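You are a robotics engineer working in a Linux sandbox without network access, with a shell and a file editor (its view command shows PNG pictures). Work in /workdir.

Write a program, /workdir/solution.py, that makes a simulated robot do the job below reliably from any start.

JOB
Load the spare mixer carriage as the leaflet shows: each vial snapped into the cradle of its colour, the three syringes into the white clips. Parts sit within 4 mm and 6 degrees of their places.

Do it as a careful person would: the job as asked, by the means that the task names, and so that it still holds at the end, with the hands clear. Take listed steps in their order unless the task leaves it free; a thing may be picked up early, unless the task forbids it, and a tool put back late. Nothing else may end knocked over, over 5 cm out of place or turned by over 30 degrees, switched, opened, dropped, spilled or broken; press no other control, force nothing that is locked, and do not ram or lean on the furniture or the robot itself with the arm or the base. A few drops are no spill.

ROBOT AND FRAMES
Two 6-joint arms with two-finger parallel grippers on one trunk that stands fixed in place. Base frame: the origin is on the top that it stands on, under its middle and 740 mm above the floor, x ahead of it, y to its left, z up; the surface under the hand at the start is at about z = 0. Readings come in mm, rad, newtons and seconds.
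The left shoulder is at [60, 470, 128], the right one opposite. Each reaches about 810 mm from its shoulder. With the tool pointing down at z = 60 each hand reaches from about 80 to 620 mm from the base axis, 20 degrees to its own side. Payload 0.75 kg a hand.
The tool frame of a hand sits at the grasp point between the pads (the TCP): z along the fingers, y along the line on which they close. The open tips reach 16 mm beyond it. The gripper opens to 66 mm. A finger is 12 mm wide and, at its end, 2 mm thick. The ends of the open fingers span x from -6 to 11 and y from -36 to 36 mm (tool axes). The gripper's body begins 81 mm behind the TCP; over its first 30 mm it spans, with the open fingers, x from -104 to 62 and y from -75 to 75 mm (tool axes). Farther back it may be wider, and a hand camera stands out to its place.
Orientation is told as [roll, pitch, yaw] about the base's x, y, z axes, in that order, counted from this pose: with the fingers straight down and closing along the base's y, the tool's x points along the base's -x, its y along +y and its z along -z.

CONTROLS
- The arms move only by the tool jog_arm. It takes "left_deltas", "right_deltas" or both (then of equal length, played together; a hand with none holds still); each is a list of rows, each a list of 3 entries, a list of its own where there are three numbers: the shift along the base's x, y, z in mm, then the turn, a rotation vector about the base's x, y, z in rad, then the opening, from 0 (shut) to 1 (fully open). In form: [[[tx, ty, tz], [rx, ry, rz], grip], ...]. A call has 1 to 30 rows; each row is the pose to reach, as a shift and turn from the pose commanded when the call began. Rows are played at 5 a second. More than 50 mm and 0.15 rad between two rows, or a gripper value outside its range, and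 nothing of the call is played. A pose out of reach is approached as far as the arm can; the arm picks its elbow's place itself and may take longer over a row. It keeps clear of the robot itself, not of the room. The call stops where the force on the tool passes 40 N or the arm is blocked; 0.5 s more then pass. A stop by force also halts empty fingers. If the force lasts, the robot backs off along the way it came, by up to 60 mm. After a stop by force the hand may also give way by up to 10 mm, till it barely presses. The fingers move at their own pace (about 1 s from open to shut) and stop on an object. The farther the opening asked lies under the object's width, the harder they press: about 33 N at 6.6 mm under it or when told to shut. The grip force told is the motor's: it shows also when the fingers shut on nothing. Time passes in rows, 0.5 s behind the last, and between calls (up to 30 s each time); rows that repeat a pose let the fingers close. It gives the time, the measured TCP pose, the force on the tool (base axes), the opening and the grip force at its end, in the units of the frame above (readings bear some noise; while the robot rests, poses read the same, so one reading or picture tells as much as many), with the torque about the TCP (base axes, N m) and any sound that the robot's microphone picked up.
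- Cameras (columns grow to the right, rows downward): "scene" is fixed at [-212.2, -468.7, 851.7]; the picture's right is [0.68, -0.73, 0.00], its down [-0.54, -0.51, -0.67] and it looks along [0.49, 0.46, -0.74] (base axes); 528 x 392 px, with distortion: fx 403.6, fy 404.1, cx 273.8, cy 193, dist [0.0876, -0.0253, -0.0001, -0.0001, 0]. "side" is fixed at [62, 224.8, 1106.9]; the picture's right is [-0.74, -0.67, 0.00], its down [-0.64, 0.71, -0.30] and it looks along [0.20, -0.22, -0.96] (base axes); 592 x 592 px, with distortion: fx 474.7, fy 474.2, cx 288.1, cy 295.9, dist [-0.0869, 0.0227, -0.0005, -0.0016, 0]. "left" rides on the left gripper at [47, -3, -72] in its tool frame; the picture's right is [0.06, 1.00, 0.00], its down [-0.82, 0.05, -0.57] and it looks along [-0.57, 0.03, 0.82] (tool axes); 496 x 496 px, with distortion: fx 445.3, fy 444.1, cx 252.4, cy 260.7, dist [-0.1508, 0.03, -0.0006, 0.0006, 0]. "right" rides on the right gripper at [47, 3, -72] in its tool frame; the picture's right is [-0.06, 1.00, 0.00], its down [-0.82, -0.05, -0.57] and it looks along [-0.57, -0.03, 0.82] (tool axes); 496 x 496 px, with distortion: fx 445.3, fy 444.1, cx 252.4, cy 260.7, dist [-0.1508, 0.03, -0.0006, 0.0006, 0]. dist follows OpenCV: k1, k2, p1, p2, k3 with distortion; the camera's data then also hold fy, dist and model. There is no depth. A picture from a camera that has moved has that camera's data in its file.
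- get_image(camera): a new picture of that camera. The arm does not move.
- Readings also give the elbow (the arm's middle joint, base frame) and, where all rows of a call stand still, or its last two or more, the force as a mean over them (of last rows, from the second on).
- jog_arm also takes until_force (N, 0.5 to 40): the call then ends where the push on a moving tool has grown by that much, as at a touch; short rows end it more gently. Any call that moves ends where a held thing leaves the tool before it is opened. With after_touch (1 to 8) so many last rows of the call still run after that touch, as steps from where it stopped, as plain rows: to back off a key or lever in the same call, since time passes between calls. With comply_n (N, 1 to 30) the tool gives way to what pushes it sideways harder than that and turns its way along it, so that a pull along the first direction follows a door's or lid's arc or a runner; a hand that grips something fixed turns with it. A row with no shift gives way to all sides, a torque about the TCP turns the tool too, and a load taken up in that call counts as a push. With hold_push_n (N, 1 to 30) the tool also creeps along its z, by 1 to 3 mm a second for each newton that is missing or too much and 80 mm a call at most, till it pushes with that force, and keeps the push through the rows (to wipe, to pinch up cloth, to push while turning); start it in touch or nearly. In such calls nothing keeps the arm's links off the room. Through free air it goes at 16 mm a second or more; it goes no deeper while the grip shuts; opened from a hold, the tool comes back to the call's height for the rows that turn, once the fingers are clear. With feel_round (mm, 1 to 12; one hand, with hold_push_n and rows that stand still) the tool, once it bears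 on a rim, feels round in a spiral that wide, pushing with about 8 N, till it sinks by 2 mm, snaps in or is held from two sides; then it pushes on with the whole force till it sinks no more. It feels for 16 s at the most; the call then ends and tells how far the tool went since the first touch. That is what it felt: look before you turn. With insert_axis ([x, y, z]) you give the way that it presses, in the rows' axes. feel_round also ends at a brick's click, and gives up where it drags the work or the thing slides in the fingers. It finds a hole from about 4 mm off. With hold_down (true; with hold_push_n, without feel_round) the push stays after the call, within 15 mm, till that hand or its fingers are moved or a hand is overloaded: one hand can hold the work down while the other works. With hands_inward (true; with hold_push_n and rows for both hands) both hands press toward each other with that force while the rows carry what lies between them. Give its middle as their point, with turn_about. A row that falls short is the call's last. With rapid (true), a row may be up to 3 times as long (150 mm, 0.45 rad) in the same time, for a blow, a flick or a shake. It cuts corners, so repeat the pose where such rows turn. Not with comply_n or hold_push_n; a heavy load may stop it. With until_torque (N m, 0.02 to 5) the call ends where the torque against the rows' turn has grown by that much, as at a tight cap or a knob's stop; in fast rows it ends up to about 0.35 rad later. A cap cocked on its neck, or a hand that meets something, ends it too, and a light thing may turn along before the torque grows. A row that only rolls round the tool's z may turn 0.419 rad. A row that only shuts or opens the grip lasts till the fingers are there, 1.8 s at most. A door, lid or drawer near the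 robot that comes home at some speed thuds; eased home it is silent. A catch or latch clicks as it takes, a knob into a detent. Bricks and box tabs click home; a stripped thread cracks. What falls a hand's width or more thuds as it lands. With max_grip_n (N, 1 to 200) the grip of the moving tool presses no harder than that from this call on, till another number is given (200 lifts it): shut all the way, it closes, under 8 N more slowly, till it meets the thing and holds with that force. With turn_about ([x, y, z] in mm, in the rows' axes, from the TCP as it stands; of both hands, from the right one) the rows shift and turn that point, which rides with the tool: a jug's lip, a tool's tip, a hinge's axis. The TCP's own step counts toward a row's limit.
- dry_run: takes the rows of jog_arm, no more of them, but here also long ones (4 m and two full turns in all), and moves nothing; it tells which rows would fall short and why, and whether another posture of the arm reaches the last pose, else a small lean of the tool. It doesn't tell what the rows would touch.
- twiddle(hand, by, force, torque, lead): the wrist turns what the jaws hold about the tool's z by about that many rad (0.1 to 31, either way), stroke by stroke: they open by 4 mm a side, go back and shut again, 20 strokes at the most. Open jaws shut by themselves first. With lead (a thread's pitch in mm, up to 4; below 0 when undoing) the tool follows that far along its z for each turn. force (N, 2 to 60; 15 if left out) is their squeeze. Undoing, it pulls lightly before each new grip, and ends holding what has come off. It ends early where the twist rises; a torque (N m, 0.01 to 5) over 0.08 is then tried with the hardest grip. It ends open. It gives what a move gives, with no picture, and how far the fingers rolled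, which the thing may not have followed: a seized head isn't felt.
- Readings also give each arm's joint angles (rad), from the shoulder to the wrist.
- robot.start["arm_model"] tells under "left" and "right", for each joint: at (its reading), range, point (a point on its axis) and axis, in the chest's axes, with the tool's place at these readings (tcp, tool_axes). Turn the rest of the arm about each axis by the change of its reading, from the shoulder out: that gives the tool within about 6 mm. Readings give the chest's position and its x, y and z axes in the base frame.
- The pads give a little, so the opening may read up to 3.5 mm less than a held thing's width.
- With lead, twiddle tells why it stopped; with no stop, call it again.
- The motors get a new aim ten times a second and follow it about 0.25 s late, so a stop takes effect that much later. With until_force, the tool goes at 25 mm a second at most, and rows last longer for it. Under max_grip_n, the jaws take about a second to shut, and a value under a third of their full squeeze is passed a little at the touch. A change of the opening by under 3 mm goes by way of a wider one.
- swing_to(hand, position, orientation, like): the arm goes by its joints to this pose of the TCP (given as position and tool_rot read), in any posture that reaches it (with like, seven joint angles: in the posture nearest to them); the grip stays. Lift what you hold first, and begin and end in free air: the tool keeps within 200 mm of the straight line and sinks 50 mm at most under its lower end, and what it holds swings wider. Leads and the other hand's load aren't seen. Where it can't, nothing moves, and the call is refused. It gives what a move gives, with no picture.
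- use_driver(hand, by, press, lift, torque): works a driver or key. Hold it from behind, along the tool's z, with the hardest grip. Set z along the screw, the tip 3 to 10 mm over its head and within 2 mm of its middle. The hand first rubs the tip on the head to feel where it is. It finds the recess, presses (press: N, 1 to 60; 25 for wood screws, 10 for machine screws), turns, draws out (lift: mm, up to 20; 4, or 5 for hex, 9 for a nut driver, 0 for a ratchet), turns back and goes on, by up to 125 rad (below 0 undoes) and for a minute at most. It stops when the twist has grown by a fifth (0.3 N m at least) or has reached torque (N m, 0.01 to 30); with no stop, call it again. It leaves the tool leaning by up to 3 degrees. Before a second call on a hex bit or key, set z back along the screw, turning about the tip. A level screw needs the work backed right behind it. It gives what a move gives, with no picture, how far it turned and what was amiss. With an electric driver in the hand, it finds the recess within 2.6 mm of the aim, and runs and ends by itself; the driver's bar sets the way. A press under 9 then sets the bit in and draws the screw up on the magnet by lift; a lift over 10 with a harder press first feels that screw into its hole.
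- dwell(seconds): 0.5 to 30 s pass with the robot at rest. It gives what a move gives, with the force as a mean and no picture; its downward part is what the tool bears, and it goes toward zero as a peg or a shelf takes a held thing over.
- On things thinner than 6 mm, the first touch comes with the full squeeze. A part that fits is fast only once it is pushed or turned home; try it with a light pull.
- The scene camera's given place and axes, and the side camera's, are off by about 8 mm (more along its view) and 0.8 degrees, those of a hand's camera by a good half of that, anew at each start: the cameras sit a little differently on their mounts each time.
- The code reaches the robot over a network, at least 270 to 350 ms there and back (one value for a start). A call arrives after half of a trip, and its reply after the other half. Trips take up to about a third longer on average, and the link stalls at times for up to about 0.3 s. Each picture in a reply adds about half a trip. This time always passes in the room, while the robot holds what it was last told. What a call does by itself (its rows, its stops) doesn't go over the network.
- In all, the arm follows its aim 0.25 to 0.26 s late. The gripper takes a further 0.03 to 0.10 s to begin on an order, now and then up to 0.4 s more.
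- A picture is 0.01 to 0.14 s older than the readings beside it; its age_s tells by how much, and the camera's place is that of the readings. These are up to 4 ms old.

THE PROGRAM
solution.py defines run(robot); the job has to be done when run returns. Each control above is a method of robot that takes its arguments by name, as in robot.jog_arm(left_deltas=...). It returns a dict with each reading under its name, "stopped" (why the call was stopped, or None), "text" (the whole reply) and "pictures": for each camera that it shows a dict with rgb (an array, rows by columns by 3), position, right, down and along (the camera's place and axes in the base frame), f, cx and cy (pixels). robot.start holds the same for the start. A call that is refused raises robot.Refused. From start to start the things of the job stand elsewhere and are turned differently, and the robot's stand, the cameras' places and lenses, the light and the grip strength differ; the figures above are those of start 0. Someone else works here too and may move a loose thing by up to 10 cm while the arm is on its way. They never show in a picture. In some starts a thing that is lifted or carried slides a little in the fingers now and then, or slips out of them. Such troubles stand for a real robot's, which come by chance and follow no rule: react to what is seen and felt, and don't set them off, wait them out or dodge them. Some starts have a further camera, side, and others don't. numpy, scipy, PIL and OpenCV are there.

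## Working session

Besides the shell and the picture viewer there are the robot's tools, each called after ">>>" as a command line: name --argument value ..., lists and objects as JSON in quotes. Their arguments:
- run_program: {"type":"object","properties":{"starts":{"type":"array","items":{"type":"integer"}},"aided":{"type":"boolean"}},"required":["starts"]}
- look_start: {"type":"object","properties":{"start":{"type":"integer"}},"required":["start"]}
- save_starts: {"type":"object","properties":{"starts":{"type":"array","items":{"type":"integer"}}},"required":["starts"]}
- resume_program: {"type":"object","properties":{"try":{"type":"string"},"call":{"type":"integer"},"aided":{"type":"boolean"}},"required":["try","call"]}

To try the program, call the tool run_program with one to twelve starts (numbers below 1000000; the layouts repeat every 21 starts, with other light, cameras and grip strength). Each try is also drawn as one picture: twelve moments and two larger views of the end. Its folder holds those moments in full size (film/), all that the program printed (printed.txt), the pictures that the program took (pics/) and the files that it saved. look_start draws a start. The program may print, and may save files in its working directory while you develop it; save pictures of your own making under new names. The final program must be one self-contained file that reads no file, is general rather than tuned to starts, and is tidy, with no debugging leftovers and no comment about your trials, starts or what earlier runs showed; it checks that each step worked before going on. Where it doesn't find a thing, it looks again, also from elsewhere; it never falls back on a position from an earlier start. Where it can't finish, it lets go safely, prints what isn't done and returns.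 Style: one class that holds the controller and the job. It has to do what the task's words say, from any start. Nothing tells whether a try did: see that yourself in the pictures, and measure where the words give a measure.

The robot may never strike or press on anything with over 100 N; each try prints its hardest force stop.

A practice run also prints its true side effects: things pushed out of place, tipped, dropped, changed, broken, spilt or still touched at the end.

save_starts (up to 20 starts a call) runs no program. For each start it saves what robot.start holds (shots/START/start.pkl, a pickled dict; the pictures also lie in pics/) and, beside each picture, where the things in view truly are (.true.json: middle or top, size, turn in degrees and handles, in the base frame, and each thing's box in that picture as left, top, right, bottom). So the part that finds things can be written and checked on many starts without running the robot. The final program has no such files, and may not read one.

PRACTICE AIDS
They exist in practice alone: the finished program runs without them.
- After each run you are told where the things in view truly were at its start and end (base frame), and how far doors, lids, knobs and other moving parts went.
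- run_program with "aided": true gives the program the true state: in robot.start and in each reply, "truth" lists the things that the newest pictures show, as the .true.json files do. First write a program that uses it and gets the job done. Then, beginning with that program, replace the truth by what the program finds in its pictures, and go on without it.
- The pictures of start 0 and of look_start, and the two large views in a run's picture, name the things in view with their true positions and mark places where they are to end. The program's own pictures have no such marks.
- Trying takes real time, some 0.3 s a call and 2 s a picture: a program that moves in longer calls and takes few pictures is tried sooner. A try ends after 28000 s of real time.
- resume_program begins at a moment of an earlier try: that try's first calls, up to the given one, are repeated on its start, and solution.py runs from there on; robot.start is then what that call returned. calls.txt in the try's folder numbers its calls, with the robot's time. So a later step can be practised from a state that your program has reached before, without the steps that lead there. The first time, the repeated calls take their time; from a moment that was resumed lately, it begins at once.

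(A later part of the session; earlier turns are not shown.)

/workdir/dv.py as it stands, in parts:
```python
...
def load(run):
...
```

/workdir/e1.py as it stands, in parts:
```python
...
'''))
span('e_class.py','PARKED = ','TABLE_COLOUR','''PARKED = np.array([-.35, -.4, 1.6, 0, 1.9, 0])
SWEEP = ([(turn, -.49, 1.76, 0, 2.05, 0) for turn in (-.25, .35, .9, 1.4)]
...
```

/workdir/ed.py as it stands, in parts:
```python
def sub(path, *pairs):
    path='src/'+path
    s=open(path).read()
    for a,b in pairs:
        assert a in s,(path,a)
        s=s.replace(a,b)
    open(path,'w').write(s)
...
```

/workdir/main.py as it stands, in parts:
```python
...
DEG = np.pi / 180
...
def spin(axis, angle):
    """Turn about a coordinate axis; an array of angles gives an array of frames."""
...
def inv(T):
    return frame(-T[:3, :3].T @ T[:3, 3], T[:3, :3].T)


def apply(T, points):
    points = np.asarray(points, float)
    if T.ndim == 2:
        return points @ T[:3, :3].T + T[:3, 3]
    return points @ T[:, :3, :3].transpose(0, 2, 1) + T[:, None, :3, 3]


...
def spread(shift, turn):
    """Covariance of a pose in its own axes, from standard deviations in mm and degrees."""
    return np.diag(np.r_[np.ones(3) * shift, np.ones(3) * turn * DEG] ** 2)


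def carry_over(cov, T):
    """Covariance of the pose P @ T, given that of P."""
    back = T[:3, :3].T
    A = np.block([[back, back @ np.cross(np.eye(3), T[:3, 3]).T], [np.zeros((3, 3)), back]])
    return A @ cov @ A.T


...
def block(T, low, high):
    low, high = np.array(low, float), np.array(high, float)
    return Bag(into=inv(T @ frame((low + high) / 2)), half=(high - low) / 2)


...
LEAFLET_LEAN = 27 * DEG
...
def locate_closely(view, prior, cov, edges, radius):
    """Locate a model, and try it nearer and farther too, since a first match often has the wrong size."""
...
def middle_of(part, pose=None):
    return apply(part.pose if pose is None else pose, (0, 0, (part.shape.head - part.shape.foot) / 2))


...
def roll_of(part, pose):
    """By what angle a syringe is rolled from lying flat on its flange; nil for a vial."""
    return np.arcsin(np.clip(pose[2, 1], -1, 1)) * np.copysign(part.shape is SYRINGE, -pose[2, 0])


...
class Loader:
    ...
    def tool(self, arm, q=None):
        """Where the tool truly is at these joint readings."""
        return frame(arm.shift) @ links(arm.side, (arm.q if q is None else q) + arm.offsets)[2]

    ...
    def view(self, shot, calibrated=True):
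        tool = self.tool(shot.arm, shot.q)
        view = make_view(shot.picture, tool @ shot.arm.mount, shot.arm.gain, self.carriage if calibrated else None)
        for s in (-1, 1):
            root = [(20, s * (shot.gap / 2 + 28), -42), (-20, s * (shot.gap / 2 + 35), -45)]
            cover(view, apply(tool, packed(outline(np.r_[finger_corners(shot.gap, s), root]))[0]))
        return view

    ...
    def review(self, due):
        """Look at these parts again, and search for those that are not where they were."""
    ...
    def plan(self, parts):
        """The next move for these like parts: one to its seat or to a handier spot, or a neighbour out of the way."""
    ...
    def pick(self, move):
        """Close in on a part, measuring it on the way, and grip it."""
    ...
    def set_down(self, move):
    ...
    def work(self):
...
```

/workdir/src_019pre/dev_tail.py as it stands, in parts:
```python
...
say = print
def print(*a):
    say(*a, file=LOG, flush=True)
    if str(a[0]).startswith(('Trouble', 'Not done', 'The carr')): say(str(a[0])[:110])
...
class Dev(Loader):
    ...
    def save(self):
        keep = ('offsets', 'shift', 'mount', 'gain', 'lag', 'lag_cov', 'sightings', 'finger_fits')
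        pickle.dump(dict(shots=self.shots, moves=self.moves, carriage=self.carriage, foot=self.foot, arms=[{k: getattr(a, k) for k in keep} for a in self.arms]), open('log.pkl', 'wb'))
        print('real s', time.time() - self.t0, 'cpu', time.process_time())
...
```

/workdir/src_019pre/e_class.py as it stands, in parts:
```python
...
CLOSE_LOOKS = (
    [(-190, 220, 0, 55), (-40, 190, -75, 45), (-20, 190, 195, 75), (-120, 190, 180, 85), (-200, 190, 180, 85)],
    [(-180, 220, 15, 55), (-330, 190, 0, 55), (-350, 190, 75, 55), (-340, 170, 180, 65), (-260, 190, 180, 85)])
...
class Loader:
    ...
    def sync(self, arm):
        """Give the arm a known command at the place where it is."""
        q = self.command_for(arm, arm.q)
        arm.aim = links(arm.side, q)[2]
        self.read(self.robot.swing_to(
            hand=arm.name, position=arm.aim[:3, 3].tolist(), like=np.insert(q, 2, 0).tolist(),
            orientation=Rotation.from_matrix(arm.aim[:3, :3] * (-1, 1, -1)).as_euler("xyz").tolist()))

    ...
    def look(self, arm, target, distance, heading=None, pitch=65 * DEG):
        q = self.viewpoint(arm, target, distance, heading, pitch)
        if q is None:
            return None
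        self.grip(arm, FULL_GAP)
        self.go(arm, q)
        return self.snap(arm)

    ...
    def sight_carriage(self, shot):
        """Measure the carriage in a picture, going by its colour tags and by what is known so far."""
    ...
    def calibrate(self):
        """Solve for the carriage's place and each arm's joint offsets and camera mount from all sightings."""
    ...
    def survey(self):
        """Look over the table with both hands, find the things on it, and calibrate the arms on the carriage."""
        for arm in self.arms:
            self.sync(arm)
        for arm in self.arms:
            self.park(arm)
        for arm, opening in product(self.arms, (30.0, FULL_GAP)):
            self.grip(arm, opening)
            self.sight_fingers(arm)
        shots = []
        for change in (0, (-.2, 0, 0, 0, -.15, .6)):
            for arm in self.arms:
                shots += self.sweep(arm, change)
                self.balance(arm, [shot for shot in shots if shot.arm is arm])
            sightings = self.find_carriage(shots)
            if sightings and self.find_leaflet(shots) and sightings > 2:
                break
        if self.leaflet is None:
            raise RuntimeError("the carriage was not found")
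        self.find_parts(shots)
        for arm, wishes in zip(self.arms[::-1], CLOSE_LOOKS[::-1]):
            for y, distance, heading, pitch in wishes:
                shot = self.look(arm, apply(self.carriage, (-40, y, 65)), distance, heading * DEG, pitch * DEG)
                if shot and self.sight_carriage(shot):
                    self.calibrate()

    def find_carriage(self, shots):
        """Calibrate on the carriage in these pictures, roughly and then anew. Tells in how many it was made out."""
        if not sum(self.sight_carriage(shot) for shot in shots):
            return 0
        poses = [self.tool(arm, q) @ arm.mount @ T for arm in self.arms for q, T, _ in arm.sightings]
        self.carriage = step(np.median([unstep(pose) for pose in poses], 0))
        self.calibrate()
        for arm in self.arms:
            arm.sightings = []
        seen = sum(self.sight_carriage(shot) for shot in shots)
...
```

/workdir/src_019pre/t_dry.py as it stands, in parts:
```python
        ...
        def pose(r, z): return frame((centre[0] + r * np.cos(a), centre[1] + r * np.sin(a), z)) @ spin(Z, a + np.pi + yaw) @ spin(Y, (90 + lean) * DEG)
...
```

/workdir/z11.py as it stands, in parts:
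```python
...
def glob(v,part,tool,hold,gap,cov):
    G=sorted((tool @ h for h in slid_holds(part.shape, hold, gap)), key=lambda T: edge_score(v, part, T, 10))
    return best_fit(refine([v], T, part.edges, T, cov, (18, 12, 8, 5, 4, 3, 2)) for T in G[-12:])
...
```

```bash
cd /workdir; cp main.py solution.py; grep -vE "^    [0-9]+ (left|right) to|^      (left|right) n=" runs/019_start19/log.txt | sed -n '20,140p' | cut -c1-170
```

```text
  shot 19 call 44 right [ 415. -434.  315.] gap 66.1
  cal [305.27 186.94   0.     0.     0.     0.26] 
  cal [325.96 179.09   0.     0.     0.    -1.33] 
  leaflet True [ 490.56 -109.81    0.      0.      0.      3.67]
  shot 20 call 46 right [208. -24. 174.] gap 66.1
  shot 21 call 48 right [ 219. -151.  147.] gap 66.1
  cal [325.86 178.59   0.     0.     0.    -1.33] 
  shot 22 call 50 right [ 265. -228.  149.] gap 66.1
  cal [325.87 178.42   0.     0.     0.    -1.33] 
  shot 23 call 52 right [ 300. -160.  146.] gap 66.1
  cal [325.81 178.51   0.     0.     0.    -1.34] 
  shot 24 call 54 right [288. -80. 167.] gap 66.1
  cal [325.76 178.3    0.     0.     0.    -1.35] 
  shot 25 call 58 left [200.  -9. 178.] gap 65.6
  shot 26 call 60 left [269. 201. 149.] gap 65.6
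  shot 27 call 62 left [315. 168. 167.] gap 65.6
  shot 28 call 64 left [294.  59. 171.] gap 65.6
  shot 29 call 66 left [292. -19. 170.] gap 65.6
SEARCH green vial
  shot 30 call 68 left [269.  80. 246.] gap 65.6
  shot 31 call 70 left [144.  91. 250.] gap 65.6
  shot 32 call 72 left [212. 130. 193.] gap 65.6
  shot 33 call 74 left [241. 208. 193.] gap 65.6
  shot 34 call 76 left [327. 197. 194.] gap 65.6
  EXAMINE [277. 149.  53.] True sh 0.31 pt 0.41 su 273
FOUND green vial [277. 168.  53.] [-1.    0.01 -0.03] roll 0.01
SEARCH yellow vial
  shot 35 call 78 left [268.  82. 252.] gap 65.6
  shot 36 call 80 left [144.  93. 250.] gap 65.6
  shot 37 call 82 left [158.  84. 161.] gap 65.6
  shot 38 call 84 left [193. 145. 160.] gap 65.6
  shot 39 call 86 left [258. 114. 170.] gap 65.6
  EXAMINE [227.  85.  20.] False sh 0.13 pt 0.12 su 94
  shot 40 call 88 left [211.  74. 196.] gap 65.6
  shot 41 call 90 left [242. 153. 198.] gap 65.6
  shot 42 call 92 left [324. 143. 196.] gap 65.6
  EXAMINE [277.  93.  57.] True sh 0.36 pt 0.42 su 292
FOUND yellow vial [277.  90.  52.] [-1.    0.02 -0.02] roll 0.01
SEARCH red vial
  shot 43 call 94 left [268.  82. 252.] gap 65.6
  shot 44 call 96 left [146.  93. 251.] gap 65.6
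  shot 45 call 98 left [156.  12. 169.] gap 65.6
  shot 46 call 100 left [207.  78. 167.] gap 65.6
  shot 47 call 102 left [284.  47. 168.] gap 65.6
  EXAMINE [225.  12.  28.] False sh 0.11 pt 0.17 su 64
  shot 48 call 105 left [207.  -8. 204.] gap 65.6
  shot 49 call 107 left [239.  69. 202.] gap 65.6
  shot 50 call 109 left [321.  60. 205.] gap 65.6
  EXAMINE [274.  11.  64.] True sh 0.45 pt 0.56 su 298
FOUND red vial [276.  11.  46.] [-1.    0.01 -0.03] roll -0.0
SEARCH blue vial
  shot 51 call 111 left [267.  82. 252.] gap 65.6
  shot 52 call 113 left [144.  93. 251.] gap 65.6
  shot 53 call 115 left [156. -70. 158.] gap 65.6
  shot 54 call 117 left [203.  -3. 164.] gap 65.6
  shot 55 call 119 left [270. -20. 173.] gap 65.6
  EXAMINE [222. -69.  27.] False sh 0.08 pt 0.04 su 42
  shot 56 call 121 left [159. -67. 167.] gap 65.6
  shot 57 call 123 left [226.  13. 187.] gap 65.6
  shot 58 call 125 left [351.  15. 174.] gap 65.6
  EXAMINE [272. -66.  61.] True sh 0.36 pt 0.45 su 222
FOUND blue vial [277. -67.  45.] [-1.   -0.02 -0.06] roll -0.0
  at call 125 shot 59 [array([351.,  15., 174.])]
Trouble: no way to get hold of the green vial
  shot 59 call 127 left [241. 231. 204.] gap 65.6
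  resight green vial True sh 0.64 pt 0.92 su 189 moved [-5.1 -1.4  1.   0.8 -1.   0. ] SEAT [16.6 10.1 11.2  0.3  0.7 -0. ] 22.4
  shot 60 call 129 left [240. 154. 200.] gap 65.6
  resight yellow vial True sh 0.72 pt 0.88 su 188 moved [-3.  -0.8  1.2  1.3 -1.6  0. ] SEAT [19.9 11.9 10.   1.2 -0.7 -0. ] 25.2
  shot 61 call 131 left [239.  75. 195.] gap 65.6
  resight red vial True sh 0.77 pt 1.02 su 198 moved [-5.9 -1.1  2.7  1.8 -1.8  0. ] SEAT [22.7 13.1 10.2  1.1 -0.3 -0. ] 28.2
  shot 62 call 133 left [253.  27. 177.] gap 65.6
  resight blue vial True sh 0.66 pt 0.92 su 148 moved [-8.3 -3.5  1.9  3.  -2.2 -0. ] SEAT [21.2 11.3  7.8  0.4  1.4 -0.1] 25.2
  at call 133 shot 63 [array([253.,  27., 177.])]
Trouble: no way to get hold of the green vial
  shot 63 call 135 left [238. 232. 208.] gap 65.6
  resight green vial True sh 0.64 pt 0.91 su 191 moved [-0.4  0.1 -0.3 -0.1  0.1  0. ] SEAT [16.2 10.3 10.9  0.3  0.8  0. ] 22.0
  shot 64 call 137 left [239. 154. 204.] gap 65.6
  resight yellow vial True sh 0.72 pt 0.88 su 189 moved [-0.1  0.3 -0.1  0.1  0.1 -0. ] SEAT [19.8 12.2  9.9  1.3 -0.6 -0. ] 25.2
  resight red vial True sh 0.77 pt 1.02 su 198 moved [-4.4 -1.   0.5  0.7  0.3 -0. ] SEAT [18.3 12.1 10.6  1.8  0.   0. ] 24.4
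  resight blue vial True sh 0.57 pt 0.78 su 141 moved [-4.  -1.4  3.2  0.7 -2.8 -0. ] SEAT [17.3  9.8 11.1  1.1 -1.3 -0. ] 22.8
  at call 137 shot 65 [array([239., 154., 204.])]
Trouble: no way to get hold of the green vial
  shot 65 call 139 left [241. 232. 209.] gap 65.6
  resight green vial True sh 0.64 pt 0.91 su 189 moved [ 0.  -0.2 -0.3 -0.   0.1 -0. ] SEAT [16.2 10.1 10.6  0.3  0.9  0. ] 21.9
  shot 66 call 141 left [238. 154. 204.] gap 65.6
  resight yellow vial True sh 0.69 pt 0.84 su 183 moved [-0.5  0.2  0.3 -0.  -0.1  0. ] SEAT [19.3 12.4 10.1  1.3 -0.7 -0. ] 25.1
  resight red vial True sh 0.75 pt 0.99 su 192 moved [-0.7 -0.1  0.4  0.1 -0.1  0. ] SEAT [17.5 12.  11.   1.9 -0.1 -0. ] 23.9
  resight blue vial True sh 0.58 pt 0.77 su 144 moved [-0.5  0.1  0.3  0.2 -0.3  0. ] SEAT [16.8  9.9 11.4  1.3 -1.6 -0. ] 22.6
  at call 141 shot 67 [array([238., 154., 204.])]
Trouble: no way to get hold of the green vial
  shot 67 call 143 left [239. 233. 208.] gap 65.6
  resight green vial True sh 0.65 pt 0.92 su 192 moved [ 0.1  0.2  0.2  0.1 -0.2  0. ] SEAT [16.3 10.4 10.8  0.3  0.8  0. ] 22.1
  shot 68 call 145 left [238. 154. 203.] gap 65.6
  resight yellow vial True sh 0.71 pt 0.85 su 186 moved [ 0.7 -0.4 -0.1 -0.  -0.   0. ] SEAT [20.  12.  10.   1.3 -0.7 -0. ] 25.4
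  resight red vial True sh 0.76 pt 1.00 su 194 moved [ 0.9 -0.3 -0.3 -0.1  0.2 -0. ] SEAT [18.5 11.7 10.7  1.7  0.   0. ] 24.3
  resight blue vial True sh 0.54 pt 0.73 su 135 moved [ 0.3 -1.1 -0.1 -0.2  0.1 -0. ] SEAT [17.1  8.8 11.3  1.1 -1.5 -0. ] 22.3
  at call 145 shot 69 [array([238., 154., 203.])]
Trouble: no way to get hold of the green vial
  shot 69 call 147 left [241. 234. 208.] gap 65.6
  resight green vial True sh 0.64 pt 0.91 su 189 moved [ 0.  -0.1 -0.3 -0.   0.1 -0. ] SEAT [16.4 10.2 10.5  0.3  0.9  0. ] 22.0
  shot 70 call 149 left [239. 153. 204.] gap 65.6
  resight yellow vial True sh 0.73 pt 0.89 su 191 moved [-0.5 -0.2  0.3 -0.1  0.1  0. ] SEAT [19.5 11.8 10.3  1.2 -0.6 -0. ] 25.0
  resight red vial True sh 0.78 pt 1.02 su 199 moved [-0.3 -0.1  0.2 -0.1 -0.1  0. ] SEAT [18.1 11.6 11.   1.6 -0.  -0. ] 24.1
  resight blue vial True sh 0.55 pt 0.74 su 137 moved [-0.2 -0.1  0.2 -0.1  0.  -0. ] SEAT [16.8  8.7 11.5  1.  -1.5 -0. ] 22.2
  at call 149 shot 71 [array([239., 153., 204.])]
Trouble: no way to get hold of the green vial
  shot 71 call 151 left [240. 233. 207.] gap 65.6
  resight green vial True sh 0.64 pt 0.91 su 190 moved [ 0.1 -0.1  0.1 -0.  -0.1  0. ] SEAT [16.5 10.1 10.6  0.3  0.8  0. ] 22.1
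  shot 72 call 153 left [238. 155. 204.] gap 65.6
  resight yellow vial True sh 0.69 pt 0.84 su 183 moved [-0.   0.6 -0.6  0.1 -0.1 -0. ] SEAT [19.5 12.4  9.8  1.3 -0.7 -0. ] 25.1
  resight red vial True sh 0.76 pt 0.99 su 193 moved [-0.3  0.5 -0.6  0.1  0.1 -0. ] SEAT [17.9 12.2 10.4  1.7  0.   0. ] 24.0
  resight blue vial True sh 0.55 pt 0.75 su 138 moved [-0.1  0.9 -0.5  0.2 -0.1 -0. ] SEAT [16.7  9.7 11.   1.2 -1.5 -0. ] 22.2
  at call 153 shot 73 [array([238., 155., 204.])]
Trouble: no way to get hold of the green vial
  shot 73 call 155 left [239. 234. 208.] gap 65.6
  resight green vial True sh 0.64 pt 0.91 su 190 moved [-0.4  0.2  0.2  0.1 -0.  -0. ] SEAT [16.1 10.3 10.7  0.3  0.7  0. ] 21.9
  shot 74 call 157 left [239. 153. 206.] gap 65.6
  resight yellow vial True sh 0.72 pt 0.88 su 190 moved [ 0.3 -1.9  1.2 -0.  -0.2  0. ] SEAT [19.8 10.5 10.9  1.3 -1.  -0. ] 24.9
  resight red vial True sh 0.78 pt 1.03 su 197 moved [ 0.8 -1.8  1.2 -0.1 -0.1  0. ] SEAT [18.7 10.3 11.5  1.6 -0.1 -0. ] 24.2
  resight blue vial True sh 0.58 pt 0.78 su 142 moved [ 0.9 -2.   1.2 -0.2 -0.2  0. ] SEAT [17.6  7.6 12.1  1.  -1.7 -0. ] 22.7
  at call 157 shot 75 [array([239., 153., 206.])]
```

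```bash
cd /workdir; for r in runs/01[2-9]_*; do [ -f $r/log.txt ] && echo -n "$(basename $r):$(grep -hE '^      (left|right) n=' $r/log.txt | tail -2 | awk '{printf " %s", $2}') | "; done; echo; cat > t2.py <<'E'
from dv import *
import os,sys
for r in sorted(glob.glob('runs/01[5-9]_*')):
    r=os.path.basename(r)
    try: l,S,d=load(r)
    except Exception as e: print(r,'x'); continue
    out=[]
    for s in S[20:30]:
        v=l.view(s,calibrated=False); tool=l.tool(s.arm,s.q)
        f=locate_closely(v,l.carriage,carry_over(spread(20,4),inv(tool)@l.carriage),carriage_edges,30)
        out.append('%s%.2f/%d'%(s.arm.name[0],f.share,f.support) if f else '-')
    print(r,*out,flush=True)
E
OMP_NUM_THREADS=1 timeout 500 python3 t2.py
```

```text
012_start2: | 013_start10: n=10+2 n=11+2 | 013_start11: n=11+2 n=11+2 | 013_start12: n=5+2 n=1+2 | 013_start13: n=5+2 n=4+2 | 013_start14: n=11+2 n=8+2 | 013_start15: n=5+2 n=6+2 | 013_start16: n=9+2 n=11+2 | 013_start17: n=11+2 n=11+2 | 013_start18: n=6+2 n=4+2 | 013_start25: n=9+2 n=11+2 | 013_start7: n=10+2 n=11+2 | 013_start8: n=4+2 n=4+2 | 015_start29: n=9+2 n=9+2 | 015_start33: n=10+2 n=11+2 | 015_start34: n=10+2 n=9+2 | 015_start35: n=11+2 n=10+2 | 015_start36: n=10+2 n=11+2 | 015_start39: n=11+2 n=9+2 | 016_start21: n=10+2 n=10+2 | 016_start22: n=9+2 n=12+2 | 016_start23: n=10+2 n=10+2 | 016_start24: n=9+2 n=12+2 | 016_start26: n=11+2 n=11+2 | 016_start27: n=11+2 n=10+2 | 016_start30: n=11+2 n=11+2 | 016_start33: n=10+2 n=11+2 | 017_start0: n=10+2 n=10+2 | 017_start1: n=9+2 n=12+2 | 017_start10: n=10+2 n=11+2 | 017_start3: n=9+2 n=11+2 | 017_start5: n=11+2 n=11+2 | 017_start7: n=10+2 n=11+2 | 018_start11: n=11+2 n=11+2 | 018_start16: n=9+2 n=11+2 | 018_start19: n=10+2 n=10+2 | 018_start2: n=10+2 n=10+2 | 018_start4: n=9+2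 n=11+2 | 019_start19: n=1+2 n=9+2 | 
015_start29 r0.60/590 r0.54/318 r0.51/563 r0.54/260 r0.53/337 l0.68/596 l0.66/836 l0.70/427 l0.71/521 l0.68/527
015_start33 r0.56/493 r0.54/295 r0.51/417 r0.49/289 r0.53/332 l0.62/524 l0.62/788 l0.68/407 l0.67/485 l0.66/489
015_start34 r0.58/542 r0.51/282 r0.46/504 r0.55/255 r0.54/335 l0.60/528 l0.57/719 l0.63/379 l0.64/475 l0.63/492
015_start35 r0.65/622 r0.54/302 r0.54/603 r0.56/249 r0.60/363 l0.66/573 l0.62/793 l0.67/425 l0.67/482 l0.66/471
015_start36 r0.64/605 r0.55/322 r0.54/612 r0.57/262 r0.60/367 l0.63/604 l0.62/739 l0.68/415 l0.67/498 l0.65/533
015_start39 r0.73/646 r0.60/329 r0.57/640 r0.58/281 r0.62/422 l0.67/572 l0.63/817 l0.67/413 l0.67/476 l0.65/480
016_start21 r0.68/657 r0.59/328 r0.56/629 r0.55/270 r0.60/393 l0.54/452 l0.59/604 l0.58/335 l0.60/424 l0.60/449
016_start22 r0.59/559 r0.52/289 r0.49/517 r0.52/268 r0.56/363 l0.62/738 l0.66/810 l0.67/387 l0.69/515 l0.64/610
016_start23 r0.58/578 r0.53/310 r0.50/547 r0.51/246 r0.55/341 l0.66/572 l0.63/811 l0.67/417 l0.69/496 l0.66/489
016_start24 r0.62/569 r0.53/285 r0.54/585 r0.52/260 r0.57/356 l0.56/596 l0.56/693 l0.60/364 l0.62/455 l0.53/718
016_start26 r0.63/590 r0.53/291 r0.52/565 r0.57/265 r0.55/333 l0.62/558 l0.61/770 l0.67/392 l0.66/497 l0.64/488
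016_start27 r0.71/618 r0.62/324 r0.63/497 r0.56/323 r0.64/377 l0.67/536 l0.67/660 l0.67/406 l0.68/451 l0.66/465
016_start30 r0.69/623 r0.59/319 r0.58/632 r0.61/297 r0.62/389 l0.70/565 l0.74/784 l0.72/428 l0.71/486 l0.71/501
016_start33 r0.56/501 r0.53/291 r0.50/411 r0.49/289 r0.52/323 l0.61/522 l0.62/797 l0.67/394 l0.67/482 l0.66/497
017_start0 r0.66/593 r0.56/300 r0.56/485 r0.50/283 r0.55/332 l0.64/572 l0.62/803 l0.67/413 l0.66/485 l0.64/481
017_start1 r0.61/558 r0.56/305 r0.56/484 r0.51/296 r0.56/345 l0.55/673 l0.58/717 l0.62/369 l0.62/474 l0.58/567
017_start10 r0.68/644 r0.58/326 r0.57/632 r0.57/269 r0.61/375 l0.56/493 l0.57/683 l0.61/383 l0.62/469 l0.59/497
017_start3 r0.64/646 r0.58/347 r0.56/621 r0.54/289 r0.61/376 l0.61/706 l0.61/724 l0.64/406 l0.66/494 l0.56/724
017_start5 r0.60/550 r0.54/308 r0.51/543 r0.52/244 r0.55/359 l0.63/580 l0.62/793 l0.64/390 l0.67/516 l0.66/479
017_start7 r0.67/632 r0.58/324 r0.55/584 r0.57/273 r0.63/386 l0.70/637 l0.69/845 l0.70/408 l0.72/553 l0.72/558
018_start11 r0.68/636 r0.58/325 r0.57/608 r0.64/297 r0.61/372 l0.65/586 l0.63/809 l0.71/442 l0.68/511 l0.66/515
018_start16 r0.69/705 r0.60/378 r0.59/654 r0.56/296 r0.65/409 l0.70/670 l0.71/682 l0.69/383 l0.70/525 l0.63/610
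018_start19 r0.72/682 r0.61/330 r0.59/650 r0.60/288 r0.62/383 l0.57/505 l0.59/741 l0.60/371 l0.61/457 l0.60/453
018_start2 r0.65/657 r0.57/339 r0.56/602 r0.58/270 r0.59/356 l0.67/574 l0.64/813 l0.68/409 l0.70/505 l0.67/501
018_start4 r0.67/693 r0.60/367 r0.58/634 r0.54/283 r0.62/388 l0.69/676 l0.64/795 l0.70/413 l0.69/505 l0.67/560
019_start19 r0.28/266 r0.57/320 r0.42/470 r0.60/292 r0.38/237 l0.13/124 l0.22/286 l0.27/151 l0.18/151 l0.20/143
```

```bash
cd /workdir; python3 - <<'E'
from ed import *
sub('e_class.py',('''        for arm, wishes in zip(self.arms[::-1], CLOSE_LOOKS[::-1]):
            for y, distance, heading, pitch in wishes:
                shot = self.look(arm, apply(self.carriage, (-40, y, 65)), distance, heading * DEG, pitch * DEG)
                if shot and self.sight_carriage(shot):
                    self.calibrate()
''','''        for arm, wishes in zip(self.arms[::-1], CLOSE_LOOKS[::-1]):
            self.calibrate_closely(arm, wishes)

    def calibrate_closely(self, arm, wishes):
        """Calibrate on close pictures of the carriage, and on more from elsewhere if too few of them show it."""
        enough = len(arm.sightings) + 3
        for change in (0, (0, 70, 25, 0), (0, 30, -25, -10)):
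            for y, distance, heading, pitch in np.add(wishes, change):
                shot = self.look(arm, apply(self.carriage, (-40, y, 65)), distance, heading * DEG, pitch * DEG)
                if shot and self.sight_carriage(shot):
                    self.calibrate()
            if len(arm.sightings) >= enough:
                return
        raise RuntimeError(f"the {arm.name} camera does not make out the carriage")
'''))
import pickle,base64,numpy as np
d=pickle.load(open('runs/018_start19/log.pkl','rb'))
st=dict(carriage=d['carriage'].tolist(),foot=d['foot'].tolist(),arms=[{k:np.array(a[k]).tolist() for k in ('offsets','shift','mount','gain','lag')} for a in d['arms']],parts=[p.tolist() for c,p in d['shots'][89]['parts']])
open('src/t_res.py','w').write('STATE = '+repr(st)+'''
class Res(Dev):
    def survey(self):
        self.carriage = np.array(STATE['carriage']); foot = self.foot = np.array(STATE['foot'])
        self.leaflet=[block(foot @ spin(Y, LEAFLET_LEAN), (-6, -214, -30), (110, 214, 302)),block(foot, (100, -214, -30), (197, 214, 200)),block(self.carriage, (410, -2000, -500), (900, 2000, 2000))]
        for a, k in zip(self.arms, STATE['arms']): a.__dict__.update({n: np.array(v) for n, v in k.items()})
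        for p, P in zip(self.parts, STATE['parts']): p.pose = np.array(P); p.last_seen = middle_of(p)
        for arm in self.arms: self.sync(arm)
        p = [p for p in self.parts if abs(roll_of(p, p.pose)) > .5][0]
        self.review([p]); print('TEXT roll', roll_of(p, p.pose) / DEG, p.pose[:3, 3])
        if abs(roll_of(p, p.pose)) > .5:
            move = self.plan([p]); self.pick(move); self.set_down(move); self.review([p]); print('TEXT roll', roll_of(p, p.pose) / DEG, p.pose[:3, 3])
def run(robot):
    d = Res(robot)
    try: d.work()
    except BaseException: say(traceback.format_exc()[-600:]); print(traceback.format_exc())
    d.save()
''')
E
./mk.sh t_res.py; python3 lint.py
```

```text
unused ['X', 'run', '__init__']
unused fields set()
tool {'self'}
joints {'self'}
lag_terms {'self'}
balls {'self'}
balance {'self'}
seat_error {'self'}
```

>>> resume_program --try "018_start19" --call 286

```text
start 19: the program ran to its end; ended at 1080 s after 164 calls; force stops 0; side effects: load vial red was dropped, not set down; load vial blue was dropped, not set down; picture: runs/020_start19/film.png
truly, at the start (base frame, mm): green-capped vial middle [175.0, 224.0, 55.0], turned 98.0 degrees; yellow-capped vial middle [106.0, 1.0, 55.0], turned 148.0 degrees; red-capped vial middle [371.0, 348.0, 55.0], turned -17.0 degrees; blue-capped vial middle [217.0, 489.0, 55.0], turned -142.0 degrees; diluent syringe middle [215.0, -274.0, 9.0], turned -85.0 degrees; diluent syringe middle [383.0, -363.0, 9.0], turned -87.0 degrees; diluent syringe middle [256.0, -466.0, 9.0], turned -73.0 degrees; yellow cradle right clip middle [316.0, 79.0, 82.0], turned to -0.0 degrees (shut 0.0, open 14.0); red cradle left clip middle [316.0, 56.0, 82.0],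 turned to -0.0 degrees (shut 0.0, open 14.0); yellow cradle left clip middle [316.0, 133.0, 82.0], turned to -0.0 degrees (shut 0.0, open 14.0); red cradle right clip middle [316.0, 2.0, 82.0], turned to -0.0 degrees (shut 0.0, open 14.0); green cradle right clip middle [316.0, 156.0, 82.0], turned to -0.0 degrees (shut 0.0, open 14.0); blue cradle left clip middle [316.0, -21.0, 82.0], turned to -0.0 degrees (shut 0.0, open 14.0); green cradle left clip middle [316.0, 210.0, 82.0], turned to -0.0 degrees (shut 0.0, open 14.0); blue cradle right clip middle [316.0, -75.0, 82.0], turned to -0.0 degrees (shut 0.0, open 14.0); leaflet middle [581.0, -93.0, 133.0], turned -85.0 degrees
truly, at the end (base frame, mm): green-capped vial middle [275.0, 183.0, 75.0], turned -90.0 degrees; yellow-capped vial middle [277.0, 106.0, 74.0], turned 90.0 degrees; red-capped vial middle [276.0, 29.0, 74.0], turned -90.0 degrees; blue-capped vial middle [277.0, -48.0, 74.0], turned -90.0 degrees; diluent syringe middle [285.0, -214.0, 71.0], turned -90.0 degrees; diluent syringe middle [285.0, -114.0, 71.0], turned -90.0 degrees; diluent syringe middle [285.0, -164.0, 71.0], turned -90.0 degrees; green cradle left clip middle [316.0, 210.0, 82.0], turned to -0.0 degrees (shut 0.0, open 14.0)
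truly, parts that move: yellow cradle right clip turns from 0 (shut) to 14 (open) degrees: -0 at the start, -0 to -0 on the way, -0 at the end; red cradle left clip turns from 0 (shut) to 14 (open) degrees: -0 at the start, -0 to -0 on the way, -0 at the end; yellow cradle left clip turns from 0 (shut) to 14 (open) degrees: -0 at the start, -0 to -0 on the way, -0 at the end; red cradle right clip turns from 0 (shut) to 14 (open) degrees: -0 at the start, -0 to -0 on the way, -0 at the end; green cradle right clip turns from 0 (shut) to 14 (open) degrees: -0 at the start, -0 to -0 on the way, -0 at the end; blue cradle left clip turns from 0 (shut) to 14 (open) degrees: -0 at the start, -0 to -0 on the way, -0 at the end; green cradle left clip turns from 0 (shut) to 14 (open) degrees: -0 at the start, -0 to -0 on the way, -0 at the end; blue cradle right clip turns from 0 (shut) to 14 (open) degrees: -0 at the start, -0 to -0 on the way, -0 at the end
The carriage is loaded.
```

```bash
cd /workdir; ./ev.sh 020_start19; ./mk.sh; cp main.py solution.py; cp -r src src_020; cmp main.py solution.py && tail -12 solution.py; cat src/a_geo.py | sed -n '40,400p'
```

```text
TEXT roll 59.326097513874174 [ 446.03 -330.67 12.99]
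PICK syringe [ 445. -356. 11.] right [ 445. -460.] -25 0 open 40.0 score -4 -36 call 4 shot 1
TEXT roll 0.0 [ 444.42 -460.9 8.5 ]
PICK syringe [ 419. -462. 8.] right seat 28 0 open 40.0 score -9 -10 call 31 shot 9
PICK syringe [ 255. -462. 8.] right seat 28 0 open 40.0 score -9 -10 call 65 shot 17
PICK syringe [ 213. -270. 8.] right [ 325. -380.] 66 0 open 40.0 score -3 -20 call 98 shot 24
PICK syringe [ 297. -380. 8.] right seat 28 0 open 40.0 score -0 -1 call 119 shot 29

    def work(self):
        self.attempt(self.load_all)
        self.clear_hands()
        for arm in self.arms:
            self.attempt(self.park, arm)
        left = [part.name for part in self.loose()]
        print(f"Not done, not in place: {', '.join(left)}." if left else "The carriage is loaded.")


def run(robot):
    Loader(robot).work()
    T = np.zeros(np.shape(angle) + (4, 4)) + np.eye(4)
    i, j = (axis + 1) % 3, (axis + 2) % 3
    T[..., i, i] = T[..., j, j] = np.cos(angle)
    T[..., j, i], T[..., i, j] = np.sin(angle), -np.sin(angle)
    return T


def inv(T):
    return frame(-T[:3, :3].T @ T[:3, 3], T[:3, :3].T)


def apply(T, points):
    points = np.asarray(points, float)
    if T.ndim == 2:
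        return points @ T[:3, :3].T + T[:3, 3]
    return points @ T[:, :3, :3].transpose(0, 2, 1) + T[:, None, :3, 3]


def step(vector):
    """The frame for a shift and a rotation vector; unstep is the reverse."""
    return frame(vector[:3], rot(vector[3:]))


def unstep(T):
    return np.r_[T[:3, 3], rotvec(T[:3, :3])]


def raised(T, height):
    return frame((0, 0, height)) @ T


def length(vector):
    return np.linalg.norm(vector, axis=-1)


def unit(vector):
    vector = np.asarray(vector, float)
    return vector / (length(vector)[..., None] + 1e-12)


def apart(A, B):
    """How far two poses differ: their distance, with each degree between them counted as a millimetre."""
    return length(unstep(inv(A) @ B) / (1, 1, 1, DEG, DEG, DEG))


def along(origin, axis):
    """Frame with its z on the axis and its x as far downward as that allows."""
    z = unit(axis)
    y = unit(np.cross(z, (0, 0, -1) if abs(z[2]) < .99 else (1, 0, 0)))
    return frame(origin, np.c_[np.cross(y, z), y, z])


def spread(shift, turn):
    """Covariance of a pose in its own axes, from standard deviations in mm and degrees."""
    return np.diag(np.r_[np.ones(3) * shift, np.ones(3) * turn * DEG] ** 2)


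def carry_over(cov, T):
    """Covariance of the pose P @ T, given that of P."""
    back = T[:3, :3].T
    A = np.block([[back, back @ np.cross(np.eye(3), T[:3, 3]).T], [np.zeros((3, 3)), back]])
    return A @ cov @ A.T


# ---------------------------------------------------------------- arms

JOINT_LOW = np.array([-3.0, -1.76, .3, -3.0, .25, -3.02])
JOINT_HIGH = np.array([3.0, 1.18, 3.05, 3.0, 2.16, 3.02])
FRICTION = np.array([.33, .5, .55, .2, .2, .35]) * DEG
SOFTNESS = np.array([.13, .14, .125, .3, .3, .3]) * DEG       # give per N m
FULL_GAP = 66.0
PAD_X = 3.5                                                   # middle of the pads along the tool's x

# Balls (x, y, z, radius) that cover a finger (y counted from its pad), the hand and the links.
FINGER_BALLS = np.array([(x, y, z, r) for xs, y, z, r in (
    ((1, 7), 1, 12.6, 2), ((-1, 8), 3.5, 5, 3.5), ((-3, 8), 6.5, -5, 5.5), ((-5, 9), 10, -17, 7.5),
    ((-9, 11), 13.5, -32, 10), ((-13, 16), 16, -48, 12), ((-8, 10), 16, -62, 12)) for x in xs], float)
HAND_BALLS = np.array([(x, y, -84, 17) for x in (-8, 10) for y in (-60, -36, -12, 12, 36, 60)] + [
    (52, 0, -79, 13), (32, 0, -84, 8), (-84, 0, -112, 32), (-45, 0, -120, 22),
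    (0, 0, -115, 36), (0, 0, -155, 38), (0, 0, -200, 45)], float)
FOREARM_BALLS = np.c_[np.zeros((6, 2)), (0, 60, 110, 160, 205, 250), (55, 38, 36, 38, 40, 42)]
UPPER_ARM_BALLS = np.c_[np.zeros((6, 2)), (0, 70, 130, 180, 230, 290), (65, 45, 36, 36, 40, 55)]


def links(side, q):
    """Frames of the upper arm, the forearm and the tool; side is -1 for the left arm and 1 for the right."""
    upper = frame((60, -470 * side, 128)) @ spin(Z, side * q[..., 0]) @ spin(Y, q[..., 1])
    fore = upper @ frame((59.55, 0, 300)) @ spin(Y, q[..., 2])
    wrist = fore @ frame((0, 0, 300)) @ spin(Z, side * q[..., 3]) @ spin(Y, q[..., 4]) @ spin(Z, side * q[..., 5])
    return upper, fore, wrist @ frame((0, 0, 199.8))


def solve_joints(side, tool):
    """Joint angles for tool poses, elbow up and wrist bent forward; NaN where out of reach."""
    wrist = tool[..., :3, 3] - 199.8 * tool[..., :3, 2] - (60, -470 * side, 128)
    heading, far, upper = np.arctan2(wrist[..., 1], wrist[..., 0]), length(wrist), np.hypot(59.55, 300)
    lean = np.arctan2(length(wrist[..., :2]), wrist[..., 2])
    with np.errstate(invalid="ignore"):
        shoulder = lean - np.arccos((upper ** 2 + far ** 2 - 300 ** 2) / (2 * upper * far)) - np.arctan2(59.55, 300)
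        fore = lean + np.arccos((300 ** 2 + far ** 2 - upper ** 2) / (600 * far))
    M = spin(Y, -fore) @ spin(Z, -heading) @ tool
    return np.stack([side * heading, shoulder, fore - shoulder, side * np.arctan2(M[..., 1, 2], M[..., 0, 2]),
                     np.arccos(np.clip(M[..., 2, 2], -1, 1)), side * np.arctan2(M[..., 2, 1], -M[..., 2, 0])], -1)


def load_torques(side, q, force, gravity=9.81):
    """Joint torques (N m) from a force (N) at the TCP and from the arm's own masses."""
    def energy(q):
        upper, fore, tool = links(side, q)
        masses = .8 * upper @ (40, 0, 204, 1) + 1.2 * fore @ (0, 0, 165, 1) + .75 * tool @ (-10, 0, -120, 1)
        return (gravity * masses[..., 2] - tool[..., :3, 3] @ force) / 1000
    return (energy(q)[..., None] - energy(q[..., None, :] + 1e-4 * np.eye(6))) / 1e-4


def nominal_mount(side):
    """The hand camera in the tool frame, as drawn."""
    return frame((47.43, 2.8 * side, -71.6)) @ spin(Z, 3.44 * DEG * side) @ spin(Y, -35.08 * DEG) @ spin(Z, 90 * DEG)


def hand_balls(gap):
    finger = FINGER_BALLS + (0, gap / 2, 0, 0)
    return np.r_[finger, finger * (1, -1, 1, 1), HAND_BALLS]


def placed(T, balls):
    centres = apply(T, balls[:, :3])
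    return np.concatenate([centres, np.broadcast_to(balls[:, 3:], centres.shape[:-1] + (1,))], -1)


def ball_gap(a, b):
    """Least distance between two sets of balls, for each posture."""
    squares = (a[..., :3] ** 2).sum(-1)[:, :, None] + (b[..., :3] ** 2).sum(-1)[:, None]
    distances = np.sqrt(np.maximum(squares - 2 * a[..., :3] @ b[..., :3].transpose(0, 2, 1), 0))
    return (distances - a[:, :, None, 3] - b[:, None, :, 3]).min((1, 2))


# ---------------------------------------------------------------- solids

def block(T, low, high):
    low, high = np.array(low, float), np.array(high, float)
    return Bag(into=inv(T @ frame((low + high) / 2)), half=(high - low) / 2)


def rod(T, radius, start, end):
    return Bag(into=inv(T @ frame((0, 0, (start + end) / 2))), half=np.array([radius, (end - start) / 2]))


def distance_to(solid, points):
    """Signed distance of points from a block or a rod."""
    x, y, z = np.abs(solid.into[:3, :3] @ points.reshape(-1, 3).T + solid.into[:3, 3:])
    over = np.array([np.hypot(x, y), z] if len(solid.half) == 2 else [x, y, z]) - solid.half[:, None]
    return (np.sqrt((np.maximum(over, 0) ** 2).sum(0)) + np.minimum(over.max(0), 0)).reshape(points.shape[:-1])


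TABLE = block(frame(), (-2000, -2000, -500), (2000, 2000, 0))
LOOSE_LAYER = block(frame(), (-2000, -2000, -500), (2000, 2000, 100))     # where a part may be unnoticed
UNSEEN = block(frame(), (200, -2000, -500), (2000, 2000, 230))            # kept off till the table has been seen
ROBOT_BODY = [rod(frame(), 57, -50, 60), rod(along((0, 0, 0), (-159, 0, 555)), 42, 0, 760)] + [
    rod(frame((60, y, 0)), radius, -50, top) for y in (470, -470) for radius, top in ((118, 45), (106, 85))]
```

```bash
cd /workdir; cat src/c_vision.py
```

```text
# ---------------------------------------------------------------- pictures

# Middle hue, half width of the hue range and least saturation of each paint.
PAINTS = {"green": (135, 35, .3), "yellow": (45, 15, .5), "red": (0, 17, .42),
          "blue": (217, 18, .42), "purple": (270, 24, .28)}
RIDGE_BORDER = 48


def make_view(picture, camera, gain=(1, 1, 1), carriage=None):
    rgb = cv2.GaussianBlur(np.asarray(picture["rgb"], np.float32), (0, 0), .7) * np.float32(gain)
    return Bag(rgb=rgb, free=np.ones(rgb.shape[:2], np.uint8), paints={}, ridges={},
               into=inv(camera), eye=camera[:3, 3], carriage=carriage,
               size=np.array(rgb.shape[1::-1]), focal=np.array([picture["f"], picture.get("fy", picture["f"])]),
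               centre=np.array([picture["cx"], picture["cy"]]), lens=np.array(picture.get("dist", np.zeros(5)), float))


def paint_map(view, colour):
    """For each pixel, from 0 to 1, how far it has this colour. Pale is whatever lacks the table's blue tinge."""
    if colour == "pale":
        return np.float32(cv2.blur(view.rgb[..., 0] - .96 * view.rgb[..., 2], (3, 3)) > 0)
    if colour not in view.paints:
        hue, saturation, value = cv2.split(cv2.cvtColor(view.rgb, cv2.COLOR_RGB2HSV))
        middle, half, least = PAINTS[colour]
        view.paints[colour] = (np.clip((half - np.abs((hue - middle + 180) % 360 - 180)) / 5 + .5, 0, 1)
                               * np.clip((saturation - least) / .12 + .5, 0, 1)
                               * np.clip((saturation * value - 10) / 8, 0, 1))
    return view.paints[colour]


def project(view, points):
    points = apply(view.into, points)
    depth = np.maximum(points[..., 2], 1.0)
    x, y = points[..., 0] / depth, points[..., 1] / depth
    r = np.minimum(x * x + y * y, 1.2)
    k1, k2, p1, p2, k3 = view.lens
    bulge = 1 + r * (k1 + r * (k2 + r * k3)) + 2 * np.clip(p1 * y + p2 * x, -.01, .01)
    return np.stack([x * bulge + p2 * r, y * bulge + p1 * r], -1) * view.focal + view.centre


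def rays(view, pixels):
    K = np.array([[view.focal[0], 0, view.centre[0]], [0, view.focal[1], view.centre[1]], [0, 0, 1]])
    flat_rays = cv2.undistortPoints(np.array(pixels, float).reshape(-1, 1, 2), K, view.lens).reshape(-1, 2)
    return unit(np.c_[flat_rays, np.ones(len(flat_rays))]) @ view.into[:3, :3]


def pixel_size(view, points):
    """Millimetres a pixel at these points."""
    return apply(view.into, points)[..., 2] / view.focal[0]


def at_height(view, pixel, z):
    """The point at height z that shows in this pixel."""
    ray = rays(view, pixel)[0]
    return view.eye + ray * (z - view.eye[2]) / min(ray[2], -1e-3)


def sample(image, pixels):
    pixels = np.asarray(pixels, np.float32)
    grid = pixels.reshape(len(pixels), -1, 2)
    values = cv2.remap(image, grid, None, cv2.INTER_LINEAR, borderMode=cv2.BORDER_REPLICATE)
    return values.reshape(pixels.shape[:-1] + image.shape[2:])


def in_sight(view, points):
    """Pixels of points, and which of them show: in the picture's uncovered part, and not behind the carriage."""
    pixels = project(view, points)
    keep = (pixel_size(view, points) > .045) & (pixels > 4).all(1) & (pixels < view.size - 5).all(1)
    column, row = pixels[keep].round().astype(int).T
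    keep[keep] = view.free[row, column]
    if view.carriage is not None:
        into = inv(view.carriage)
        keep &= ~behind_walls(apply(into, view.eye), apply(into, points), CARRIAGE.walls[:2])
    return pixels, keep


def cover(view, points):
    """Mark as hidden what lies behind the hull of these points."""
    points = points[pixel_size(view, points) > .034]
    if len(points) > 2:
        hull = cv2.convexHull(project(view, points).round().astype(np.int32))
        cv2.fillConvexPoly(view.free, hull, 0)
        cv2.polylines(view.free, [hull], True, 0, 9)


def blobs(view, colour):
    """Middle and area of each patch of a paint."""
    _, _, stats, middles = cv2.connectedComponentsWithStats((paint_map(view, colour) * view.free > .5).astype(np.uint8))
    return [(middle, area) for middle, area in zip(middles[1:], stats[1:, 4]) if area >= 15]


def visible_edges(view, T, edges):
    points, ways, colours = edges(apply(inv(T), view.eye))
    seen = apply(T, points)
    pixels, keep = in_sight(view, seen)
    tangent = project(view, apply(T, points + .5 * ways)) - pixels
    keep &= length(tangent) * pixel_size(view, seen) > .12
    tangent = unit(tangent[keep])
    return points[keep], colours[keep], pixels[keep], np.c_[-tangent[:, 1], tangent[:, 0]]


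def edge_offsets(view, pixels, normals, colours, reach):
    """For each edge sample, how far along its normal the picture's edge lies, and how clear that edge is."""
    s = np.arange(-reach - 3, reach + 3.01, .5)
    line = pixels[:, None] + s[:, None] * normals[:, None]
    aside = np.c_[normals[:, 1], -normals[:, 0]][:, None]
    profile = sum(sample(view.rgb, line + k * aside) for k in (-1.2, 0, 1.2)) / 3
    slope = length(profile[:, 2:] - profile[:, :-2]) / (profile[:, 1:-1].mean(2) + 60) * 100
    before, here, after, s = slope[:, 3:-5], slope[:, 4:-4], slope[:, 5:-3], s[5:-5]
    merit = ((here >= before) & (here > after)) * np.clip((here - 1.5) / (here + 4), 0, 1)
    for name in set(colours) - {""}:
        paint = sample(paint_map(view, name), line[colours == name])
        merit[colours == name] *= 1.6 * np.abs(paint[:, 10:] - paint[:, :-10])
    best = np.arange(len(pixels)), (merit * np.exp(-.5 * (s / (.7 * reach)) ** 2)).argmax(1)
    a, b, c = before[best], here[best], after[best]
    return s[best[1]] + .5 * np.clip(.5 * (a - c) / np.minimum(a - 2 * b + c, -1e-6), -.5, .5), merit[best]


def edge_jacobian(view, T, points, normals):
    pixels = project(view, apply(T, points))
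    moves = np.stack([((project(view, apply(T, points + .01 * axis)) - pixels) * normals).sum(1) / .01
                      for axis in np.eye(3)], 1)
    return np.c_[moves, np.cross(points, moves)]


def edge_evidence(view, T, edges, reach):
    points, colours, pixels, normals = visible_edges(view, T, edges)
    if len(points) < 12:
        return None
    slack = np.hypot(.6, .25 / pixel_size(view, apply(T, points)))
    offsets, merit = edge_offsets(view, pixels, normals, colours, reach)
    return offsets, merit, edge_jacobian(view, T, points, normals), slack, colours != ""


def refine(views, T, edges, prior, cov, reaches=(7, 5, 4, 3, 2, 2)):
    """Pull a model's pose T onto the pictures' edges.

    The fit tells how many edge samples agree (support), and what share they are of all and of the painted ones.
    """
    stiffness = np.linalg.inv(cov)
    for reach in reaches:
        evidence = list(filter(None, (edge_evidence(view, T, edges, reach) for view in views)))
        if not evidence:
            return None
        offsets, merit, J, slack, painted = (np.concatenate(column) for column in zip(*evidence))
        away, change = unstep(inv(prior) @ T), np.zeros(6)
        for scale in (1.0, .6, .4):
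            weight = merit / (1 + ((offsets - J @ change) / (scale * reach)) ** 2) ** 2
            info = J.T @ (J * weight[:, None])
            change = np.linalg.solve(info + stiffness, J.T @ (weight * offsets) - stiffness @ away)
        T = T @ step(change)
    agree, away = merit * np.exp(-.5 * ((offsets - J @ change) / slack) ** 2), unstep(inv(prior) @ T)
    return Bag(pose=T, info=info, support=agree.sum(), worth=agree.sum() - away @ stiffness @ away,
               share=agree.mean(), painted=(agree[painted].sum() + 14 * agree.mean()) / (painted.sum() + 14))


def best_fit(fits):
    return max(filter(None, fits), key=lambda fit: fit.worth, default=None)


def ridge_maps(view, colour):
    """Half-size maps of the picture's edges, one for each of eight directions."""
    if colour not in view.ridges:
        if colour:
            grey = cv2.GaussianBlur(paint_map(view, colour), (0, 0), .8) * 40
        else:
            grey = np.log(view.rgb.mean(2) + 60) * 173
        gx, gy = cv2.Sobel(grey, cv2.CV_32F, 1, 0) / 8, cv2.Sobel(grey, cv2.CV_32F, 0, 1) / 8
        size, angle = np.hypot(gx, gy), np.arctan2(gy, gx)
        crest = size > .7 * cv2.dilate(size, np.ones((3, 3)))
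        size = np.clip((size - 1.5) / (size + 4), 0, 1) * crest * view.free * (2 if colour else 1)
        view.ridges[colour] = []
        for k in range(8):
            ridge = cv2.dilate(size * cv2.pow(np.cos(angle - k * np.pi / 8), 8), np.ones((3, 3)))
            ridge = cv2.resize(ridge, None, fx=.5, fy=.5, interpolation=cv2.INTER_AREA)
            view.ridges[colour].append(np.pad(cv2.GaussianBlur(ridge, (0, 0), 1.0), RIDGE_BORDER))
    return view.ridges[colour]


def shift_scores(view, pixels, normals, colours, radius):
    """How well these edge samples match the picture, for each shift of up to radius pixels."""
    pad = int(radius) // 2 + 1
    bins = np.round(np.arctan2(normals[:, 1], normals[:, 0]) / np.pi * 8).astype(int) % 8
    total = np.zeros((2 * pad + 1,) * 2, np.float32)
    for (u, v), k, colour in zip(np.round(pixels / 2 - .25).astype(int) + RIDGE_BORDER, bins, colours):
        total += ridge_maps(view, colour)[k][v - pad:v + pad + 1, u - pad:u + pad + 1]
    return total


def locate(view, prior, cov, edges, radius, guesses=None, tries=3):
    """Search the picture for a model within radius pixels of each guess, and refine the best matches."""
    found = []
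    for T in guesses or [prior]:
        points, colours, pixels, normals = visible_edges(view, T, edges)
        if len(points) >= 12:
            axis = unit(apply(T, points.mean(0)) - view.eye)
            score = shift_scores(view, pixels, normals, colours, radius)
            for v, u in np.argwhere((score == cv2.dilate(score, np.ones((5, 5)))) & (score > .7 * score.max())):
                found.append((score[v, u], 2.0 * (np.array([u, v]) - len(score) // 2), T, axis, points))
    starts = []
    for _, shift, T, axis, points in sorted(found, key=lambda match: -match[0])[:40]:
        swing = rot(np.cross(axis, rays(view, project(view, view.eye + axis * 100) + shift)[0]))
        T = frame(view.eye, swing) @ frame(-view.eye) @ T
        pixels = project(view, apply(T, points))
        if len(starts) < tries and all(length(project(view, apply(S, points)) - pixels).mean() > 5 for S in starts):
            starts.append(T)
    return best_fit(refine([view], T, edges, prior, cov) for T in starts + [prior])


def locate_closely(view, prior, cov, edges, radius):
    """Locate a model, and try it nearer and farther too, since a first match often has the wrong size."""
    fit = locate(view, prior, cov, edges, radius)
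    points = visible_edges(view, fit.pose, edges)[0] if fit else []
    if len(points):
        sight = apply(fit.pose, points.mean(0)) - view.eye
        starts = [frame(sight * k) @ fit.pose for k in (-.1, -.06, -.03, 0, .03, .07)]
        fit = best_fit([fit] + [refine([view], T, edges, prior, cov, (12, 9, 7, 5, 4, 3, 2)) for T in starts])
    return fit
```

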